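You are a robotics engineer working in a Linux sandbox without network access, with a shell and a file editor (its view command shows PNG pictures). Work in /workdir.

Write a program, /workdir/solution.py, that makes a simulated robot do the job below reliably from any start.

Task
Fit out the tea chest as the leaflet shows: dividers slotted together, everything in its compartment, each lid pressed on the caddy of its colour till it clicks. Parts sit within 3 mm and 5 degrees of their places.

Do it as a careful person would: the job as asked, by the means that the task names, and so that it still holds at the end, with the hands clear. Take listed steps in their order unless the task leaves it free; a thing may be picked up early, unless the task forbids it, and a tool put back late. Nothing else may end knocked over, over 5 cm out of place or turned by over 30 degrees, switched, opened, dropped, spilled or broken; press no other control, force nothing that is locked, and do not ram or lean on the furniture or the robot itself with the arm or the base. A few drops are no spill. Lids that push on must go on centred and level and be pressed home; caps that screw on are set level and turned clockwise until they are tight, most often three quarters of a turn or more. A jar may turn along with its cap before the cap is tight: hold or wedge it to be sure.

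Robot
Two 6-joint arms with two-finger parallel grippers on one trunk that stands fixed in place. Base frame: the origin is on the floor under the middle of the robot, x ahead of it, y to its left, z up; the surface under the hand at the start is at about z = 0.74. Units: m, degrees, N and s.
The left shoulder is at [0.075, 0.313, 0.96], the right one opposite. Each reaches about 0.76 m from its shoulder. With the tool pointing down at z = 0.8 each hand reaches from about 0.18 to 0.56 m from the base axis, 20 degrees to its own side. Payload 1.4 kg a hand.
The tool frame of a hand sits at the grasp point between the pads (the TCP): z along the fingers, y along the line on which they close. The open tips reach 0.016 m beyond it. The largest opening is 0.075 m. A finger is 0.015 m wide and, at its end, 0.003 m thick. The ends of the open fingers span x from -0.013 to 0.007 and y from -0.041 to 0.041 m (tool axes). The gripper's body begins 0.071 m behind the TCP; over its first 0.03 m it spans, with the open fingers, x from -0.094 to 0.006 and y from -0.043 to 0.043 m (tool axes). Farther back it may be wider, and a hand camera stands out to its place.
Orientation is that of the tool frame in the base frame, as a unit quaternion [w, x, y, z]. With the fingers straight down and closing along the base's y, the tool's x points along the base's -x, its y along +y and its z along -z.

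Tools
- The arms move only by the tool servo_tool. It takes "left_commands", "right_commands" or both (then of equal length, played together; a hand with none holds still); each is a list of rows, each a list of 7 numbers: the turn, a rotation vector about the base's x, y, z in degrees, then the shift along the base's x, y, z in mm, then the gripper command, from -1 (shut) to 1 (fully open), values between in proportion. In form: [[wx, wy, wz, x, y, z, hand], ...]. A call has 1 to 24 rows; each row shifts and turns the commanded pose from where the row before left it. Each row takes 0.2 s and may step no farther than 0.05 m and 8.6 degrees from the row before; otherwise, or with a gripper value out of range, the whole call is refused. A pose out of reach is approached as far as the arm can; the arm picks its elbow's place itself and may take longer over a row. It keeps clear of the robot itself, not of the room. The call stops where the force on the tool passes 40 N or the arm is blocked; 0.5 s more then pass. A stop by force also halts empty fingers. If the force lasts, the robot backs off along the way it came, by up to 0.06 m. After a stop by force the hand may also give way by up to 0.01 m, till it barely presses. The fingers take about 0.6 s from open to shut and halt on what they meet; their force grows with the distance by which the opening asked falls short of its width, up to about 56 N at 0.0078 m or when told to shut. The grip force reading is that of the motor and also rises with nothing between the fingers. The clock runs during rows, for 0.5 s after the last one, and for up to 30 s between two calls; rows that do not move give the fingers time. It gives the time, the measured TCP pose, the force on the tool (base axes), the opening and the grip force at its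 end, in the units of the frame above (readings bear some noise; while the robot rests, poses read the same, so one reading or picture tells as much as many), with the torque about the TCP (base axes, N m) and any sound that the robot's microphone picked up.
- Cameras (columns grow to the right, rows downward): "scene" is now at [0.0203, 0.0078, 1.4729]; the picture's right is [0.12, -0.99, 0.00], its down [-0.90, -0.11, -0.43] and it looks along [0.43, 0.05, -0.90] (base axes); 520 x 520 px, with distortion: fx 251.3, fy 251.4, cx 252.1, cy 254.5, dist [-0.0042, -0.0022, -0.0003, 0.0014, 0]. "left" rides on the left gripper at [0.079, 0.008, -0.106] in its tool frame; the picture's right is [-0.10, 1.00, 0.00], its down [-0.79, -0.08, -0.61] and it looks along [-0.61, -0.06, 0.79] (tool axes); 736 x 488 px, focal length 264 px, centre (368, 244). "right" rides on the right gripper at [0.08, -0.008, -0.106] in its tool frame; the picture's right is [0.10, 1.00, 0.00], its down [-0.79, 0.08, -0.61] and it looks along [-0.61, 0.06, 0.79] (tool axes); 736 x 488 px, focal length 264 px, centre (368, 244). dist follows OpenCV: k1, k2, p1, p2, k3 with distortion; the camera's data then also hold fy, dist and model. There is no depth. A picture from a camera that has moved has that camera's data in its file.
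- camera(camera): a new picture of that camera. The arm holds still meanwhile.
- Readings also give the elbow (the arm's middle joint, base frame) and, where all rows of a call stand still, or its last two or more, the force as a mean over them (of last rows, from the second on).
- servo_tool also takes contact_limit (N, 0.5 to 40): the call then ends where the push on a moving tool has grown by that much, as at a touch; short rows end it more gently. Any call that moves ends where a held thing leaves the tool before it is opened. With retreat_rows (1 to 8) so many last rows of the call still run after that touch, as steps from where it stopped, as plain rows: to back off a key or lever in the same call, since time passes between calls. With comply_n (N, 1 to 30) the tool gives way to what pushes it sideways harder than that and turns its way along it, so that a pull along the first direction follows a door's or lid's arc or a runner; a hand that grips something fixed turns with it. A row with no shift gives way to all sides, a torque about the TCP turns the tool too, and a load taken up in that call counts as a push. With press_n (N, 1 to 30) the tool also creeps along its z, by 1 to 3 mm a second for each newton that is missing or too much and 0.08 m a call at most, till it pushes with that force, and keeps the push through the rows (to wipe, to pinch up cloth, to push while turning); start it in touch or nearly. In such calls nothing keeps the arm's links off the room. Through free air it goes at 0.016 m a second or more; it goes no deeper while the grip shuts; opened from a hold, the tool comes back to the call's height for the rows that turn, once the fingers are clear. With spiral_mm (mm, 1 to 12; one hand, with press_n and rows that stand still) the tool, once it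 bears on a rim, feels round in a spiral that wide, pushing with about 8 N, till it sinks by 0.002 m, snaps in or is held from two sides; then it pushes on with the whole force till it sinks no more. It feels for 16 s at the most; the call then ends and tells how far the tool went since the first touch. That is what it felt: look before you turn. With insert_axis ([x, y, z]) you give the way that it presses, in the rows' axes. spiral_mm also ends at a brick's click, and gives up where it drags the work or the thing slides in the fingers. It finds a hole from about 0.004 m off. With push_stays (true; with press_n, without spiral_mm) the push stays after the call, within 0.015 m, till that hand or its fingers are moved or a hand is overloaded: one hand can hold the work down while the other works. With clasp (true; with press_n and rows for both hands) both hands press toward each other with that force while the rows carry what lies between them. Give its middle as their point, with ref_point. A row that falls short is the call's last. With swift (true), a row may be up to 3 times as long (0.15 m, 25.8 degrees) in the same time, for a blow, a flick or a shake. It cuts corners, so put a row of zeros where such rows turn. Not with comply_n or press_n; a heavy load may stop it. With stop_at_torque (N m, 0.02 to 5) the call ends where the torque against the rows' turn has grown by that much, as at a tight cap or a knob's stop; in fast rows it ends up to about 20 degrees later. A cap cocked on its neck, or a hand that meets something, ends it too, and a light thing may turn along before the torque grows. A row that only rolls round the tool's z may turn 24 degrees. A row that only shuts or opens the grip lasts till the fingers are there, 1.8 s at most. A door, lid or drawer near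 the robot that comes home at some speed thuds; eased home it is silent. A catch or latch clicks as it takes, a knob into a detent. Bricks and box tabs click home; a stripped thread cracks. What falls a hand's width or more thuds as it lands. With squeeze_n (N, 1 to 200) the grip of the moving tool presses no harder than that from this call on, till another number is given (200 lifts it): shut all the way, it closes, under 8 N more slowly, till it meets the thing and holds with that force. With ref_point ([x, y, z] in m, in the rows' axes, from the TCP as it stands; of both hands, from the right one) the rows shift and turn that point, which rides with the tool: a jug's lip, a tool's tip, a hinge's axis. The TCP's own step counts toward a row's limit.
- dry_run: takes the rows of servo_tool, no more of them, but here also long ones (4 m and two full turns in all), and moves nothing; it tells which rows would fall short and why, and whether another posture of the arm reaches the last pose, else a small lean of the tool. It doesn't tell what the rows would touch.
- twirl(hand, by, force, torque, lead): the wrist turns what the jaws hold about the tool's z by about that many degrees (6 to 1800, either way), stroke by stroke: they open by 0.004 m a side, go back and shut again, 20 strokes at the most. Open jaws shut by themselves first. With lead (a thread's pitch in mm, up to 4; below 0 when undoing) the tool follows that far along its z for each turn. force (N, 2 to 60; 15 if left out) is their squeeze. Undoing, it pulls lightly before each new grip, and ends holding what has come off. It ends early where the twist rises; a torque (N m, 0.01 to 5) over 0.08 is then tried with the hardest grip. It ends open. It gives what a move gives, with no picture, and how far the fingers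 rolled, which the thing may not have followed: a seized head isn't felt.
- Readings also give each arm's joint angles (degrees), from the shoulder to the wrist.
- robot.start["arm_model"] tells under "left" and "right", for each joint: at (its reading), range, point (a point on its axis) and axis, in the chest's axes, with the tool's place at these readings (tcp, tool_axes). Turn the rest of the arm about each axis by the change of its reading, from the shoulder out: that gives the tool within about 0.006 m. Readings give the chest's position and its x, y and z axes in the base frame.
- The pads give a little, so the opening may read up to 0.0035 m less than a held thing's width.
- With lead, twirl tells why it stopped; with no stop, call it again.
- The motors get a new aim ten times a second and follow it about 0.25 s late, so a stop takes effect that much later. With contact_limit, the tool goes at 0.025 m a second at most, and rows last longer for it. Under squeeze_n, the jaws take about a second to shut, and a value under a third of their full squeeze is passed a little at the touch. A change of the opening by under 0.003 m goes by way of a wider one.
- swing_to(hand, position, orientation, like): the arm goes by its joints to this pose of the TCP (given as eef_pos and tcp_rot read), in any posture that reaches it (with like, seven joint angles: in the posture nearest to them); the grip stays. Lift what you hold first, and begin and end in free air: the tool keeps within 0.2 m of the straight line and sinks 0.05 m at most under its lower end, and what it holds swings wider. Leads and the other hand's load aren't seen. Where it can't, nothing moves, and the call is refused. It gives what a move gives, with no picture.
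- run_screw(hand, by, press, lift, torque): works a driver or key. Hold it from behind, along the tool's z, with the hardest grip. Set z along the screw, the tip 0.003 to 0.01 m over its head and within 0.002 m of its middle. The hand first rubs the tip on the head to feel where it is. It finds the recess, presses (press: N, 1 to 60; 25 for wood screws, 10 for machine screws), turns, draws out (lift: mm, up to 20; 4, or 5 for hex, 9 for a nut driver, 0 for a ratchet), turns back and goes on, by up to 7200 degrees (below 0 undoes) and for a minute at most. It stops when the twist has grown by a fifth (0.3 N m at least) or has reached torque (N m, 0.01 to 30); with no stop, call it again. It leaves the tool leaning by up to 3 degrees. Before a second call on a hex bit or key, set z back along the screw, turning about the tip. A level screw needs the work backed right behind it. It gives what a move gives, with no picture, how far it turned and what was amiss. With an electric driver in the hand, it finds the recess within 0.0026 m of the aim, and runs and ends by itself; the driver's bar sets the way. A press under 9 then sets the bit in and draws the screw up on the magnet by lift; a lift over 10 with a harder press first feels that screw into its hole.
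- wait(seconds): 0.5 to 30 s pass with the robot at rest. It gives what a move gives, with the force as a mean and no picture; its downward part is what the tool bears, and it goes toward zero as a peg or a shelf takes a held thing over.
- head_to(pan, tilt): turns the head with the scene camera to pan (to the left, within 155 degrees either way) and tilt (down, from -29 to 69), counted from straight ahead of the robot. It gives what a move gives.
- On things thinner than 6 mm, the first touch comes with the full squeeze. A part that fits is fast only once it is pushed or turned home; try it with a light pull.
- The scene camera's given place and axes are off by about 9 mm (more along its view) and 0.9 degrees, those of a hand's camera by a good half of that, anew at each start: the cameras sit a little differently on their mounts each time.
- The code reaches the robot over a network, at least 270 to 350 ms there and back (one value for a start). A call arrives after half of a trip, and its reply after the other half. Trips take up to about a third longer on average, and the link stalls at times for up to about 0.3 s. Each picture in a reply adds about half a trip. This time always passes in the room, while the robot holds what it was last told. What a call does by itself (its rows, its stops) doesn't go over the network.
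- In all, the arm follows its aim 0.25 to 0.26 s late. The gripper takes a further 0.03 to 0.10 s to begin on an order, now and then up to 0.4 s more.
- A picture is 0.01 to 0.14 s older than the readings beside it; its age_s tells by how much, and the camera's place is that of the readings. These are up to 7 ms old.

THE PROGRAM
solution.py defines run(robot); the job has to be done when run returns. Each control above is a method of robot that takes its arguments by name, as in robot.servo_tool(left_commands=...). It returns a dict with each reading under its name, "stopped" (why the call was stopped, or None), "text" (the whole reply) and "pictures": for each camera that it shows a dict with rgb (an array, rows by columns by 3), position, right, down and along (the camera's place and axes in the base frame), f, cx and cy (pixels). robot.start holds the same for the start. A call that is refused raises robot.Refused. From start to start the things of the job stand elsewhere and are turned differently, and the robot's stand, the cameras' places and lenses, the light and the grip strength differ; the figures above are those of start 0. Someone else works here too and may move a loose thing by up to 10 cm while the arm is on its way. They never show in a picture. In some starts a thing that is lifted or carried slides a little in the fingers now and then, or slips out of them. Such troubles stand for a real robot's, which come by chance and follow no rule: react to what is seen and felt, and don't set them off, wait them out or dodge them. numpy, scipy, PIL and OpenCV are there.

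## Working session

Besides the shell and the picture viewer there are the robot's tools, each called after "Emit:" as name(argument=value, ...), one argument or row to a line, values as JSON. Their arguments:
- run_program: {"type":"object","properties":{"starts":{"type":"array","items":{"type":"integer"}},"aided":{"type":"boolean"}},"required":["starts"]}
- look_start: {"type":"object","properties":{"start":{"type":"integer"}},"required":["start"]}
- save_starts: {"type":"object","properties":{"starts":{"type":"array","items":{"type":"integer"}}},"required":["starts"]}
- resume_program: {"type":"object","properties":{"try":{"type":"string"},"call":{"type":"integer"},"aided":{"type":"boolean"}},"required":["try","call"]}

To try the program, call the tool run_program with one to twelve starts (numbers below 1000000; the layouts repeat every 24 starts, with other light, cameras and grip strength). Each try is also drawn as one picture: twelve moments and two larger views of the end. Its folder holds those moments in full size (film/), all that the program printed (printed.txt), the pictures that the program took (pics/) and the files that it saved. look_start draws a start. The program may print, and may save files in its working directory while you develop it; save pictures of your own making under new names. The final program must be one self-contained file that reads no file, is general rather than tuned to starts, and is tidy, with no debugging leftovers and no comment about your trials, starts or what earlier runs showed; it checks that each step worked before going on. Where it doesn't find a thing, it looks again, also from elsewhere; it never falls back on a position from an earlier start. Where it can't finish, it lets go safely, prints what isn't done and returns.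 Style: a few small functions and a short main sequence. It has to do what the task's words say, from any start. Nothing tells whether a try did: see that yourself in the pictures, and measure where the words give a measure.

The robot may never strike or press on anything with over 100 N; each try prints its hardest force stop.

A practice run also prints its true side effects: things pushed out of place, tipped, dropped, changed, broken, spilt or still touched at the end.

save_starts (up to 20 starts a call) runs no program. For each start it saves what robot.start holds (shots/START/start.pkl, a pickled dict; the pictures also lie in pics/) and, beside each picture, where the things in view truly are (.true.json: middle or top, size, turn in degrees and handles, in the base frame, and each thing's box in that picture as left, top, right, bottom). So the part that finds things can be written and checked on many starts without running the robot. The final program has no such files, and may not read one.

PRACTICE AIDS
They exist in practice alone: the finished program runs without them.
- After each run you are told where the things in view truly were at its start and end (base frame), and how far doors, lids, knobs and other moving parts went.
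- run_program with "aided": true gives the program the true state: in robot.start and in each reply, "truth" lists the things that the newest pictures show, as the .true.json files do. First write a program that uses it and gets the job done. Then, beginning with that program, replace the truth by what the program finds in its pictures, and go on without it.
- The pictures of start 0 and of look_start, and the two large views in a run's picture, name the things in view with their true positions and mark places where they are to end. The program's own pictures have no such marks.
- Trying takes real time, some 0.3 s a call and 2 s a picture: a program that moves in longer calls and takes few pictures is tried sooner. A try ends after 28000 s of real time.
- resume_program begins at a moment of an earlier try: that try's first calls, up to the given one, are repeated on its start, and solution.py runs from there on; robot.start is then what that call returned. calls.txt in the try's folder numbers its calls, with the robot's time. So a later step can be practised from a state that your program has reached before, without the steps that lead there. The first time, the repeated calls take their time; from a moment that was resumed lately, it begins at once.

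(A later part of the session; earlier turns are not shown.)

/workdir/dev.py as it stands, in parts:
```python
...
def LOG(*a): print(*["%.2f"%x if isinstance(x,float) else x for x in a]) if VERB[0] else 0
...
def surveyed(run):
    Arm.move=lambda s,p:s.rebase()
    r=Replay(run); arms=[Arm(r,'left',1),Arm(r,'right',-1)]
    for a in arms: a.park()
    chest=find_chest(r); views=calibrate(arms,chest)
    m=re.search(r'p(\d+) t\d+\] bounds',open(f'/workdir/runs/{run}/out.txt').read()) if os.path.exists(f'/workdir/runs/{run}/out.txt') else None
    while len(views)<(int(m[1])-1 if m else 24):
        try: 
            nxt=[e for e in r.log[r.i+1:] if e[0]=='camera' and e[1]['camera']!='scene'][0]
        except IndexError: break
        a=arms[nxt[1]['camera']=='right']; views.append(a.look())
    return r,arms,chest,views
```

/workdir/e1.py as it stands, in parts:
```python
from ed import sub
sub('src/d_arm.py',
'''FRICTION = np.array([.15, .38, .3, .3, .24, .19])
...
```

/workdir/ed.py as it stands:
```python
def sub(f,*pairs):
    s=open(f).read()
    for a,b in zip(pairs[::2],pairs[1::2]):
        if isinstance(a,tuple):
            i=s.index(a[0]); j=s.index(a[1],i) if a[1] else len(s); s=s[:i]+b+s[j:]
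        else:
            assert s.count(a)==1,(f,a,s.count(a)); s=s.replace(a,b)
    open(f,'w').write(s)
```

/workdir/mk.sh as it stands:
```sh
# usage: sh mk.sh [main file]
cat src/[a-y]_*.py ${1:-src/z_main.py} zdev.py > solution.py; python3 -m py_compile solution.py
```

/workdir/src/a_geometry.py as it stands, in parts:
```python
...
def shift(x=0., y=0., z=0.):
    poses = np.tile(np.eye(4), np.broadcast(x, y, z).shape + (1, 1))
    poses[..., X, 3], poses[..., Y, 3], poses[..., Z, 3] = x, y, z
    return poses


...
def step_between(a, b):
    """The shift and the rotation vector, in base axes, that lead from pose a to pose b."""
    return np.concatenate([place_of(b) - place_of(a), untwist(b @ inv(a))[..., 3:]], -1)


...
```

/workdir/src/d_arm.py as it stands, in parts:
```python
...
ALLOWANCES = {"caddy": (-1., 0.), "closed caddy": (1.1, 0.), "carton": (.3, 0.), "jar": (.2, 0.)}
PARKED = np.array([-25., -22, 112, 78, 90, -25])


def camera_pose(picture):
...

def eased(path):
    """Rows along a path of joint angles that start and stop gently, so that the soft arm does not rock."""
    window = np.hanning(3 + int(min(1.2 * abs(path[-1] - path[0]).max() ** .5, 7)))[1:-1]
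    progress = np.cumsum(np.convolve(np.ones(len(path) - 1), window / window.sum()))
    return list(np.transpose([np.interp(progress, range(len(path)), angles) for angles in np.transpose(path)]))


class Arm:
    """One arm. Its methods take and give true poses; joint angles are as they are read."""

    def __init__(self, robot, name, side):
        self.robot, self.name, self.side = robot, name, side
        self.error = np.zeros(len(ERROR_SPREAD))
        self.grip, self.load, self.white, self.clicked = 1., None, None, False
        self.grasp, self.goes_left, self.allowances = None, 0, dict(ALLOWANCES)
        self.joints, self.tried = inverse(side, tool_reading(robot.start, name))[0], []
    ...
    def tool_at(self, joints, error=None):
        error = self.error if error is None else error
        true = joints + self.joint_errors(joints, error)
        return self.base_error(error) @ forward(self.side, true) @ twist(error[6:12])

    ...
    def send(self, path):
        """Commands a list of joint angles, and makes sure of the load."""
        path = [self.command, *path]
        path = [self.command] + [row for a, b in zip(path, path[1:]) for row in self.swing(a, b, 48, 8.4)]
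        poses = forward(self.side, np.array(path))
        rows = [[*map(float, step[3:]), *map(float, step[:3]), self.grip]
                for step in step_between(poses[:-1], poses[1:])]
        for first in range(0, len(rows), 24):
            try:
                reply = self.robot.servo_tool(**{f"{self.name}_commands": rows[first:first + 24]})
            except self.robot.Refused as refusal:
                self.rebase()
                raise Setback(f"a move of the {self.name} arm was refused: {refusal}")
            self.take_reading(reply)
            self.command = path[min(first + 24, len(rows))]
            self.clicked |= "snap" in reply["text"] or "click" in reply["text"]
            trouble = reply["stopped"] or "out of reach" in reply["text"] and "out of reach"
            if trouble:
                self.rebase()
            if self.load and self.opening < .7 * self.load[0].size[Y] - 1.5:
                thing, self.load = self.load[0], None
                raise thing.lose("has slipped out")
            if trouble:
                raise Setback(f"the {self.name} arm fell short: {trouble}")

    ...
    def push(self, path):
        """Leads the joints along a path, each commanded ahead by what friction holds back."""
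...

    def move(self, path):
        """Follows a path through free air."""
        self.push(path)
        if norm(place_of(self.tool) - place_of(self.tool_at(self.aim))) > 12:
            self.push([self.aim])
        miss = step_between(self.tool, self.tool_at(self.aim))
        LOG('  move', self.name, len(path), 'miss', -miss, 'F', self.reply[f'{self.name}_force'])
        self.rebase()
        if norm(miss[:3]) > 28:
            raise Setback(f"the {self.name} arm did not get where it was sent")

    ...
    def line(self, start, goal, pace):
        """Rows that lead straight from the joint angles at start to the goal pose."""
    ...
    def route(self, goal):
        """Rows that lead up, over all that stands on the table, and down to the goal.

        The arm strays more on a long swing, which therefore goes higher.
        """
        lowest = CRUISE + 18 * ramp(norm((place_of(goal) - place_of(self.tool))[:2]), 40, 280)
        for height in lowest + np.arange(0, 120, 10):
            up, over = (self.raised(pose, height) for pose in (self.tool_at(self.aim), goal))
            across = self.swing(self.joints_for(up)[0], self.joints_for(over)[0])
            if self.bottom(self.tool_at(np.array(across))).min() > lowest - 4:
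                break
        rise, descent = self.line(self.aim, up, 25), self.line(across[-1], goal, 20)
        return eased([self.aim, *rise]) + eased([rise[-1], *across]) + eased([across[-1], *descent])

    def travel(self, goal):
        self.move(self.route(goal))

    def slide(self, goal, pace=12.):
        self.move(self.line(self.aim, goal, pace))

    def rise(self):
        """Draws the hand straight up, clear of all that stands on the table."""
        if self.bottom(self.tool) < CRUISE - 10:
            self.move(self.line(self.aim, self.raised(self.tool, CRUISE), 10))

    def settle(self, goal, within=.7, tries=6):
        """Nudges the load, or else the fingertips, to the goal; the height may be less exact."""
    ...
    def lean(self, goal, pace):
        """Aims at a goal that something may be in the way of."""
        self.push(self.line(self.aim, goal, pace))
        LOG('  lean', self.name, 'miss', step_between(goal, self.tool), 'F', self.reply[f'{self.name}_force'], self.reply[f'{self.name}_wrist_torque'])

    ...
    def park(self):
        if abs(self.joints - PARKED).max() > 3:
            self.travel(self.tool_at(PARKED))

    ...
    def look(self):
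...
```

```bash
cd /workdir && python3 - <<'E'
from ed import sub
sub('src/d_arm.py',"""        rise, descent = self.line(self.aim, up, 25), self.line(across[-1], goal, 20)
        return eased([self.aim, *rise]) + eased([rise[-1], *across]) + eased([across[-1], *descent])
""","""        return self.line(self.aim, up, 25), across, self.line(across[-1], goal, 20)
""",
('def eased(path)','class Arm:'),'''def eased(start, path):
    """The path of joint angles with a gentle start and stop, so that the soft arm does not rock."""
    window = np.hanning(3 + int(min(1.2 * abs(path[-1] - start).max() ** .5, 7)))[1:-1]
    steps = [np.convolve(joint, window / window.sum()) for joint in np.diff([start, *path], axis=0).T]
    return list(start + np.cumsum(steps, 1).T)


''',
'''    def move(self, path):
        """Follows a path through free air."""
        self.push(path)
''','''    def move(self, *paths):
        """Follows paths through free air, in legs that end at rest wherever a call has to end."""
        rows = []
        for leg in (leg for path in paths for leg in np.array_split(path, (len(path) + 15) // 16)):
            leg = eased(rows[-1] if rows else self.aim, leg)
            if len(rows + leg) >= MOST_ROWS:
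                self.push(rows)
                rows = []
            rows += leg
        self.push(rows)
''',
"self.move(self.route(goal))","self.move(*self.route(goal))",
'"""Rows that lead up, over','"""Paths that lead up, over',
"range(0, len(rows), 24)","range(0, len(rows), MOST_ROWS)","rows[first:first + 24]","rows[first:first + MOST_ROWS]","min(first + 24,","min(first + MOST_ROWS,",
"PARKED = np.array([-25., -22, 112, 78, 90, -25])\n","PARKED = np.array([-25., -22, 112, 78, 90, -25])\nMOST_ROWS = 24\n")
E
sed -i 's/Arm.move=lambda s,p:/Arm.move=lambda s,*p:/' dev.py
cat > m_osc.py <<'E'

def withdraw(b): pass
def run(robot):
    arm = Arm(robot, "right", -1)
    arm.park()
    def check(tag):
        first = arm.tool; vs = [arm.look() for k in range(3)]
        g = [cv2.cvtColor(v.rgb, cv2.COLOR_RGB2GRAY)[:200].astype('f4') for v in vs]
        LOG('RES', tag, step_between(arm.tool, first)[:3], [np.round(cv2.phaseCorrelate(x, g[-1])[0], 1) for x in g[:2]])
    for goal in ([-2.5, 72.6, 36.5, 12.8, 84.3, -4.1], [-3.8,75.2,31.7,14.8,79.4,-6.7], [-10.7,68,34.6,38.1,91.4,-0.8], [30,62,40,45,90,20]):
        pose = arm.tool_at(np.array(goal))
        for tag, step in (('travel', lambda: arm.travel(shift(z=25) @ pose)), ('slide', lambda: arm.slide(pose, 8)), ('lean', lambda: arm.lean(shift(z=20) @ pose, 5)), ('settle', lambda: arm.settle(shift(z=12) @ pose, .5, 1))):
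            try: step()
            except Setback as s: LOG('TEXT', s)
            check(tag)
        arm.park()
E
sh mk.sh m_osc.py
```

```text
(no output)
```

Emit:
run_program(
  starts=[140],
  aided=true,
)

```text
start 140: the program ran to its end; ended at 3 s after 1 calls; force stops 0; side effects: none; picture: runs/027_start140/film.png
truly, at the start (base frame, m): long divider middle [0.538, 0.196, 0.767], turned 0.0 degrees; short divider middle [0.458, 0.238, 0.767], turned 0.0 degrees; short divider middle [0.458, 0.288, 0.767], turned 0.0 degrees; short divider middle [0.458, 0.338, 0.767], turned 0.0 degrees; short divider middle [0.458, 0.388, 0.767], turned 0.0 degrees; green tea caddy middle [0.366, -0.355, 0.775], turned 164.0 degrees; yellow tea caddy middle [0.432, -0.453, 0.778], turned -78.0 degrees; red tea caddy middle [0.681, -0.431, 0.778], turned -150.0 degrees; blue tea caddy middle [0.76, -0.323, 0.77], turned -70.0 degrees; purple tea caddy middle [0.578, -0.289, 0.778], turned -90.0 degrees; honey jar middle [0.581, 0.274, 0.777], turned 89.0 degrees; creamer jar middle [0.771, 0.297, 0.769], turned -65.0 degrees; pink sugar carton middle [0.454, 0.484, 0.769], turned 4.0 degrees; creamer jar middle [0.63, 0.499, 0.769], turned -64.0 degrees; honey jar middle [0.732, 0.438, 0.769], turned -4.0 degrees; green caddy lid middle [0.567, -0.394, 0.756], turned -98.0 degrees
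truly, at the end (base frame, m): long divider middle [0.538, 0.196, 0.767], turned 0.0 degrees; short divider middle [0.458, 0.238, 0.767], turned 0.0 degrees; short divider middle [0.458, 0.288, 0.767], turned 0.0 degrees; short divider middle [0.458, 0.338, 0.767], turned 0.0 degrees; short divider middle [0.458, 0.388, 0.767], turned 0.0 degrees; green tea caddy middle [0.366, -0.355, 0.775], turned 164.0 degrees; yellow tea caddy middle [0.432, -0.453, 0.778], turned -78.0 degrees; red tea caddy middle [0.681, -0.431, 0.778], turned -150.0 degrees; blue tea caddy middle [0.76, -0.323, 0.77], turned -70.0 degrees; purple tea caddy middle [0.578, -0.289, 0.778], turned -90.0 degrees; honey jar middle [0.581, 0.274, 0.777], turned 89.0 degrees; creamer jar middle [0.771, 0.297, 0.769], turned -65.0 degrees; pink sugar carton middle [0.454, 0.484, 0.769], turned 4.0 degrees; creamer jar middle [0.63, 0.499, 0.769], turned -64.0 degrees; honey jar middle [0.732, 0.438, 0.769], turned -4.0 degrees; green caddy lid middle [0.567, -0.394, 0.756], turned -98.0 degrees
    self.move(*self.route(goal))
    ~~~~~~~~~^^^^^^^^^^^^^^^^^^^
  File "solution.py", line 842, in move
    LOG('  move', self.name, len(path), 'miss', -miss, 'F', self.reply[f'{self.name}_force'])
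                                 ^^^^
NameError: name 'path' is not defined. Did you mean: 'paths'?
```

```bash
cd /workdir && for s in 140; do grep -h -e RES -e TEXT -e move -e Err runs/027_start$s/out.txt | sed -E 's/array//g; s/  +/ /g' | cut -c1-110; echo; done
```

```text
 self.move(*self.route(goal))
 File "solution.py", line 842, in move
 LOG(' move', self.name, len(path), 'miss', -miss, 'F', self.reply[f'{self.name}_force'])
NameError: name 'path' is not defined. Did you mean: 'paths'?
```

```bash
cd /workdir && cat src/d_arm.py
```

```text
# ---------------------------------------------------------------- arms

TABLE, MAT = 740., 8.
CRUISE = TABLE + 92
# By how many degrees each joint trails its command through friction, and gives under 1 N m.
FRICTION = np.array([.24, .38, .3, .3, .24, .19])
SOFTNESS = np.array([1., 1, 1, 4.2, 4.2, 4.2])
# By how many degrees the base joint trails its motor, whose angle is what is read.
PLAY = .09
# What may be amiss with an arm: joint offsets, the seat of its hand, the seat of its base.
ERROR_SPREAD = np.array([.8, 1, 1, 4, 3, 4, 1, 1, .7, .3, .3, .2, 10, 2.5, 4, .25, .8, .01])
# How far ahead of its seat a thing is aimed at first, for the way it settles as the fingers open.
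ALLOWANCES = {"caddy": (-1., 0.), "closed caddy": (1.1, 0.), "carton": (.3, 0.), "jar": (.2, 0.)}
PARKED = np.array([-25., -22, 112, 78, 90, -25])
MOST_ROWS = 24


def camera_pose(picture):
    pose = shift(*np.multiply(picture["position"], 1000))
    axes = np.transpose([picture[axis] for axis in ("right", "down", "along")])
    pose[:3, :3] = Rotation.from_matrix(axes).as_matrix()
    return pose


def tool_reading(reply, name):
    w, x, y, z = reply[f"{name}_tcp_rot"]
    pose = shift(*np.multiply(reply[f"{name}_eef_pos"], 1000))
    pose[:3, :3] = Rotation.from_quat([x, y, z, w]).as_matrix()
    return pose


def white_of(rgb):
    pixels = rgb[::4, ::4].reshape(-1, 3).astype(float)
    brightness = pixels.sum(1)
    return np.median(pixels[brightness >= np.percentile(brightness, 85)], 0)


def eased(start, path):
    """The path of joint angles with a gentle start and stop, so that the soft arm does not rock."""
    window = np.hanning(3 + int(min(1.2 * abs(path[-1] - start).max() ** .5, 7)))[1:-1]
    steps = [np.convolve(joint, window / window.sum()) for joint in np.diff([start, *path], axis=0).T]
    return list(start + np.cumsum(steps, 1).T)


class Arm:
    """One arm. Its methods take and give true poses; joint angles are as they are read."""

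    def __init__(self, robot, name, side):
        self.robot, self.name, self.side = robot, name, side
        self.error = np.zeros(len(ERROR_SPREAD))
        self.grip, self.load, self.white, self.clicked = 1., None, None, False
        self.grasp, self.goes_left, self.allowances = None, 0, dict(ALLOWANCES)
        self.joints, self.tried = inverse(side, tool_reading(robot.start, name))[0], []
        self.take_reading(robot.start)
        self.aim, self.command, self.drift = self.joints, self.joints, np.zeros(6)
        self.given_mount = inv(forward(side, self.joints)) @ camera_pose(robot.start["pictures"][name])
        self.mount = self.given_mount

    def take_reading(self, reply):
        self.opening = reply[f"{self.name}_grip_width"] * 1000
        self.reply = reply
        self.follow(tool_reading(reply, self.name))

    def follow(self, reading):
        """Takes the joint angles, and the place of the load, from a tool pose as it is read."""
        joints = inverse(self.side, reading)[0]
        self.lag = np.clip(joints[0] - self.joints[0], -PLAY, PLAY)
        self.joints = joints - [self.lag, 0, 0, 0, 0, 0]
        if self.load:
            self.load[0].pose = self.tool @ self.load[1]

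    @staticmethod
    def joint_errors(joints, error):
        """By how much the joints truly differ from their readings: offsets, and sag."""
        out = np.sin(np.radians(np.cumsum(joints[..., 1:4], -1) - [0, ELBOW_BEND, 0]))
        return error[:6] + out @ [[0, .57, 0, 0, 0, 0], [0, .3, .15, 0, 0, 0], [0, 0, .1, .7, 0, 0]]

    def base_error(self, error):
        return shift(*shoulder(self.side)) @ twist(error[12:]) @ shift(*-shoulder(self.side))

    def tool_at(self, joints, error=None):
        error = self.error if error is None else error
        true = joints + self.joint_errors(joints, error)
        return self.base_error(error) @ forward(self.side, true) @ twist(error[6:12])

    @property
    def tool(self):
        return self.tool_at(self.joints)

    def joints_for(self, tool):
        """The joint readings for the pose(s), and the margin left to the arm's limits."""
        tool = inv(self.base_error(self.error)) @ tool @ inv(twist(self.error[6:12]))
        true, slack = inverse(self.side, tool)
        joints = true - self.joint_errors(true - self.joint_errors(true, self.error), self.error)
        room = np.minimum(joints - LOWEST, HIGHEST - joints).min(-1) - 3
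        return joints, np.minimum(np.minimum(room, slack - 2), joints[..., 2] - ELBOW_BEND - 6)

    def drawn_in(self, tool, margin=0):
        """The pose, drawn toward the shoulder as far as it takes to reach it with the margin."""
        inward = unit((shoulder(self.side) - place_of(tool)) * [1, 1, 0])
        poses = shift(*np.outer(inward, np.arange(0, 150, 2))) @ tool
        margins = self.joints_for(poses)[1]
        return poses[np.argmax(margins > (margin if margins.max() > margin else 0))]

    def staleness(self, tools):
        """How much each of the poses is like one that has been tried for the same part."""
        return sum(np.exp(-norm(step_between(tools, tried) / [40, 40, 40, 25, 25, 25]) ** 2) for tried in self.tried)

    def points(self):
        """Points on the hand and on what it holds, in the tool frame."""
        points = hand_points(self.opening)
        if self.load:
            thing, hold = self.load
            points = np.vstack([points, thing.corners(hold)])
        return points

    def bottom(self, tool):
        return apply(tool, self.points())[..., Z].min(-1)

    def send(self, path):
        """Commands a list of joint angles, and makes sure of the load."""
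        path = [self.command, *path]
        path = [self.command] + [row for a, b in zip(path, path[1:]) for row in self.swing(a, b, 48, 8.4)]
        poses = forward(self.side, np.array(path))
        rows = [[*map(float, step[3:]), *map(float, step[:3]), self.grip]
                for step in step_between(poses[:-1], poses[1:])]
        for first in range(0, len(rows), MOST_ROWS):
            try:
                reply = self.robot.servo_tool(**{f"{self.name}_commands": rows[first:first + MOST_ROWS]})
            except self.robot.Refused as refusal:
                self.rebase()
                raise Setback(f"a move of the {self.name} arm was refused: {refusal}")
            self.take_reading(reply)
            self.command = path[min(first + MOST_ROWS, len(rows))]
            self.clicked |= "snap" in reply["text"] or "click" in reply["text"]
            trouble = reply["stopped"] or "out of reach" in reply["text"] and "out of reach"
            if trouble:
                self.rebase()
            if self.load and self.opening < .7 * self.load[0].size[Y] - 1.5:
                thing, self.load = self.load[0], None
                raise thing.lose("has slipped out")
            if trouble:
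                raise Setback(f"the {self.name} arm fell short: {trouble}")

    def rebase(self):
        """Lets the place where the arm has come to rest count as its aim."""
        self.aim, self.command = self.joints, self.joints + self.drift

    def push(self, path):
        """Leads the joints along a path, each commanded ahead by what friction holds back."""
        commands = []
        for joints in path:
            self.drift = np.clip(self.drift + 8 * (joints - self.aim), -FRICTION, FRICTION)
            self.aim = joints
            commands.append(joints + self.drift)
        self.send(commands + commands[-1:])

    def move(self, *paths):
        """Follows paths through free air, in legs that end at rest wherever a call has to end."""
        rows = []
        for leg in (leg for path in paths for leg in np.array_split(path, (len(path) + 15) // 16)):
            leg = eased(rows[-1] if rows else self.aim, leg)
            if len(rows + leg) >= MOST_ROWS:
                self.push(rows)
                rows = []
            rows += leg
        self.push(rows)
        if norm(place_of(self.tool) - place_of(self.tool_at(self.aim))) > 12:
            self.push([self.aim])
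        miss = step_between(self.tool, self.tool_at(self.aim))
        LOG('  move', self.name, len(path), 'miss', -miss, 'F', self.reply[f'{self.name}_force'])
        self.rebase()
        if norm(miss[:3]) > 28:
            raise Setback(f"the {self.name} arm did not get where it was sent")

    def swing(self, start, end, pace=36., turning=7.):
        """Rows that lead by the joints from start to end."""
        for count in itertools.count(1):
            path = np.linspace(start, end, count + 1)
            poses = forward(self.side, path)
            steps = step_between(poses[:-1], poses[1:])
            if norm(steps[:, :3]).max() <= pace and norm(steps[:, 3:]).max() <= turning:
                return list(path[1:])

    def line(self, start, goal, pace):
        """Rows that lead straight from the joint angles at start to the goal pose."""
        pose = self.tool_at(start)
        step = step_between(pose, goal)
        count = int(max(norm(step[:3]) / pace, norm(step[3:]) / min(6, pace / 2))) + 1
        path = [start]
        for k in range(1, count + 1):
            path += self.swing(path[-1], self.joints_for(self.drawn_in(stepped(pose, step * k / count)))[0])
        return path[1:]

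    def raised(self, tool, height):
        return self.drawn_in(shift(z=max(0, height - self.bottom(tool))) @ tool, 6)

    def route(self, goal):
        """Paths that lead up, over all that stands on the table, and down to the goal.

        The arm strays more on a long swing, which therefore goes higher.
        """
        lowest = CRUISE + 18 * ramp(norm((place_of(goal) - place_of(self.tool))[:2]), 40, 280)
        for height in lowest + np.arange(0, 120, 10):
            up, over = (self.raised(pose, height) for pose in (self.tool_at(self.aim), goal))
            across = self.swing(self.joints_for(up)[0], self.joints_for(over)[0])
            if self.bottom(self.tool_at(np.array(across))).min() > lowest - 4:
                break
        return self.line(self.aim, up, 25), across, self.line(across[-1], goal, 20)

    def travel(self, goal):
        self.move(*self.route(goal))

    def slide(self, goal, pace=12.):
        self.move(self.line(self.aim, goal, pace))

    def rise(self):
        """Draws the hand straight up, clear of all that stands on the table."""
        if self.bottom(self.tool) < CRUISE - 10:
            self.move(self.line(self.aim, self.raised(self.tool, CRUISE), 10))

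    def settle(self, goal, within=.7, tries=6):
        """Nudges the load, or else the fingertips, to the goal; the height may be less exact."""
        points = self.load[0].corners(self.load[1]) if self.load else np.array([[0, 0, 16.]])
        lead = self.joints.copy()
        for _ in range(tries):
            miss = apply(goal, points) - apply(self.tool, points)
            if (np.maximum(norm(miss[:, :2]), abs(miss[:, Z]) - 1.3) < within + norm(points) / 200).all():
                break
            aim = self.drawn_in(shift(z=-np.clip(miss[:, Z].mean(), -.7, .7)) @ goal)
            nudge = .8 * (self.joints_for(aim)[0] - self.joints)
            lead += nudge
            nudge[0] += .8 * (np.clip(5 * nudge[0], -PLAY, PLAY) - self.lag)
            self.send([self.command + nudge])
            held_up = norm(jacobian(self.side, self.joints)[:3] @ (lead - self.joints)) > 14
            if held_up:
                self.send([self.command + self.joints - lead])
            self.drift = np.clip(self.command - self.joints, -FRICTION, FRICTION)
            self.rebase()
            LOG('    nudge', step_between(goal, self.tool))
            if held_up:
                raise Setback(f"something holds the {self.name} hand up")

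    def lean(self, goal, pace):
        """Aims at a goal that something may be in the way of."""
        self.push(self.line(self.aim, goal, pace))
        LOG('  lean', self.name, 'miss', step_between(goal, self.tool), 'F', self.reply[f'{self.name}_force'], self.reply[f'{self.name}_wrist_torque'])

    def press(self, force):
        """Pushes straight down with the force, till the next move."""
        give = SOFTNESS * np.degrees(jacobian(self.side, self.joints)[Z]) * -force / 1000
        self.send([*np.linspace(self.command, self.aim + self.drift + give, 7)[[1, 2, 3, 4, 5, 6, 6, 6]]])
        LOG('  press', force, 'miss', step_between(self.tool_at(self.aim), self.tool), 'F', self.reply[f'{self.name}_force'], self.clicked)

    def park(self):
        if abs(self.joints - PARKED).max() > 3:
            self.travel(self.tool_at(PARKED))

    def holding(self, pose):
        """The tool pose at which the load has the given pose."""
        return pose @ inv(self.load[1])

        """The opening that the fingers take with the next move."""
        self.grip = float(np.clip(2 * opening / FULL_OPENING - 1, -1, 1))

    def grip_now(self, opening):
        self.set_grip(opening)
        self.push([self.aim])

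    def look(self):
        picture = self.robot.camera(camera=self.name)["pictures"][self.name]
        self.follow(camera_pose(picture) @ inv(self.given_mount))
        if self.white is None:
            self.white = white_of(picture["rgb"])
        view = View(picture, self.tool @ self.mount, self.white)
        view.cover(self.tool, self.opening)
        view.arm, view.joints = self, self.joints
        return view
```

```bash
cd /workdir && cat mk.sh zdev.py m_osc.py && wc -l src/*
```

```text
# usage: sh mk.sh [main file]
cat src/[a-y]_*.py ${1:-src/z_main.py} zdev.py > solution.py; python3 -m py_compile solution.py


import pickle, time, traceback
_out = open('out.txt', 'w'); _clock = [0, 0, 0]; _last = [None, None]
np.set_printoptions(precision=2, suppress=True, linewidth=200)
def LOG(*a):
    print('[%d p%d t%d]' % tuple(_clock), *['%.2f' % x if isinstance(x, float) else x for x in a], file=_out, flush=True)
class Recorder:
    def __init__(s, robot):
        s._r = robot; s.start = robot.start; s.Refused = robot.Refused; s.f = open('log.pkl', 'wb'); s.put('start', {}, robot.start)
    def put(s, name, kw, r):
        r = dict(r)
        if r.get('pictures'): r['pictures'] = {c: {k: v for k, v in p.items() if k != 'rgb' or name == 'start'} for c, p in r['pictures'].items()}
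        pickle.dump((name, kw, r), s.f); s.f.flush()
    def __getattr__(s, name):
        def call(**kw):
            r = getattr(s._r, name)(**kw); _last[0] = r; _clock[0] += 1; _clock[1] += name == 'camera'; _clock[2] = r.get('clock', _clock[2]); s.put(name, kw, r)
            if name != 'camera':
                extra = [l for l in r['text'].split('\n') if not l.startswith(('clock', 'left_', 'right_', 'chest ', 'head ', 'left joints', 'right joints', 'stops so far'))]
                if extra: LOG('TEXT', *extra)
            return r
        return call
_run = run
def run(robot):
    t, c = time.time(), time.process_time(); _last[1] = robot.start
    try: _run(Recorder(robot))
    except Exception: LOG(traceback.format_exc()); print(traceback.format_exc()[-300:])
    LOG('real', time.time() - t, 'cpu', time.process_time() - c)
_shown = [None, 0]
def SHOW(view, fit, text):
    if _shown[0] is not view: _shown[:] = [view, 0, view.rgb[:, :, ::-1].copy()]
    im = _shown[2]; _shown[1] += 1
    if hasattr(fit, 'debug'):
        px, n, fo, w, sh, miss = fit.debug
        for u, ww, s, m in zip(px + view.centre, w, sh, miss):
            if s: cv2.circle(im, tuple(np.round(u * 8).astype(int).tolist()), 5, (0, 255, 0) if ww > 0 and abs(m) < .8 else (255, 0, 255), -1, cv2.LINE_AA, 3)
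    cv2.putText(im, 'p%d %s q%.2f' % (_clock[1], text, fit.quality), (3, 15 * _shown[1]), 0, .5, (0, 255, 255))
    cv2.imwrite('f%03d.jpg' % _clock[1], im)

def TRUTH(tag, bench, thing):
    rel = untwist(inv(bench.chest.pose) @ thing.pose)
    T = [t for t in (_last[0].get('truth') or []) if t['name'].startswith({'amber': 'honey', 'white': 'creamer', 'wood': 'long'}.get(thing.colour, thing.colour)) or t['name'] == 'long divider']
    LOG('TRUTH', tag, thing, rel, [(t['name'], t['centre'], t['yaw'], t['tilt']) for t in T])
def MODE(slots):
    return slots
_withdraw = withdraw
def withdraw(bench):
    _withdraw(bench)
    for s in bench.slots:
        if s.filled(): LOG('FINAL', s, untwist(inv(bench.chest.pose @ s.place) @ s.part.pose))

def withdraw(b): pass
def run(robot):
    arm = Arm(robot, "right", -1)
    arm.park()
    def check(tag):
        first = arm.tool; vs = [arm.look() for k in range(3)]
        g = [cv2.cvtColor(v.rgb, cv2.COLOR_RGB2GRAY)[:200].astype('f4') for v in vs]
        LOG('RES', tag, step_between(arm.tool, first)[:3], [np.round(cv2.phaseCorrelate(x, g[-1])[0], 1) for x in g[:2]])
    for goal in ([-2.5, 72.6, 36.5, 12.8, 84.3, -4.1], [-3.8,75.2,31.7,14.8,79.4,-6.7], [-10.7,68,34.6,38.1,91.4,-0.8], [30,62,40,45,90,20]):
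        pose = arm.tool_at(np.array(goal))
        for tag, step in (('travel', lambda: arm.travel(shift(z=25) @ pose)), ('slide', lambda: arm.slide(pose, 8)), ('lean', lambda: arm.lean(shift(z=20) @ pose, 5)), ('settle', lambda: arm.settle(shift(z=12) @ pose, .5, 1))):
            try: step()
            except Setback as s: LOG('TEXT', s)
            check(tag)
        arm.park()
  168 src/a_geometry.py
  180 src/b_shapes.py
  321 src/c_vision.py
  281 src/d_arm.py
  152 src/e_survey.py
  176 src/f_detect.py
  163 src/g_plan.py
  263 src/h_bench.py
  232 src/i_skills.py
  156 src/z_main.py
 2092 total
```

```bash
cd /workdir && sed -i "s/LOG('  move', self.name, len(path)/LOG('  move', self.name, len(rows)/" src/d_arm.py && sh mk.sh && timeout 200 python3 mock2.py 4 15 2>&1 | tail -20; sh mk.sh m_osc.py
```

```text
Setback: no yellow lid is within reach.
Setback: no red lid is within reach.
4 [514. -67.] wolo:l29(51@-60)>29(27) wosh:r39(13)>39(53) wosh:l34(23)>34(28) wosh:l24(35)>24(37) wosh:l14(47)>14(33) grca:r39(21)>39(52) yeca:r24(62)>24(26) reca:r24(29)>24(44) blca:r19(29)>19(38) puca:r19(28)>19(40) grcl:l4(33)>4(38),r69(32)>69(27),r53(9)>53(44),l24(57)>24(41) **yeli: **reli: blcl:r14(39)>14(27) pucl:r14(36)>14(31) pica:l29(64)>29(28) amja:l29(32)>29(49),r14(40)>14(45) whja:r29(48)>29(64) whja:l24(35)>24(48) amja:l49(28)>49(50),l14(37)>14(35) calls 324 pics 141 rows 3082 cpu 12
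Setback: no purple lid is within reach.
15 [ 514. -117.] wolo:r24(30@-59)>24(34) wosh:r24(24)>24(66) wosh:r39(13)>39(54) wosh:l29(28)>29(17) wosh:l24(36)>24(41) grca:r24(36)>24(27) yeca:r24(37)>24(44) reca:r34(29)>34(68) blca:r14(32)>14(29) puca:r71(7)>71(27),r19(56)>19(40) grcl:r29(58)>29(42) yecl:r19(24)>19(27) recl:r19(62)>19(38) blcl:r14(58)>14(29) **puli: pica:l4(37)>4(33),r9(37)>9(32) amja:l4(40)>4(32),r14(46)>14(47) whja:l39(36)>39(19) whja:l24(36)>14(41),r44(45)>44(42),r5(33)>5(20) amja:l49(36)>49(47),l19(45)>19(39) calls 351 pics 150 rows 3426 cpu 12
```

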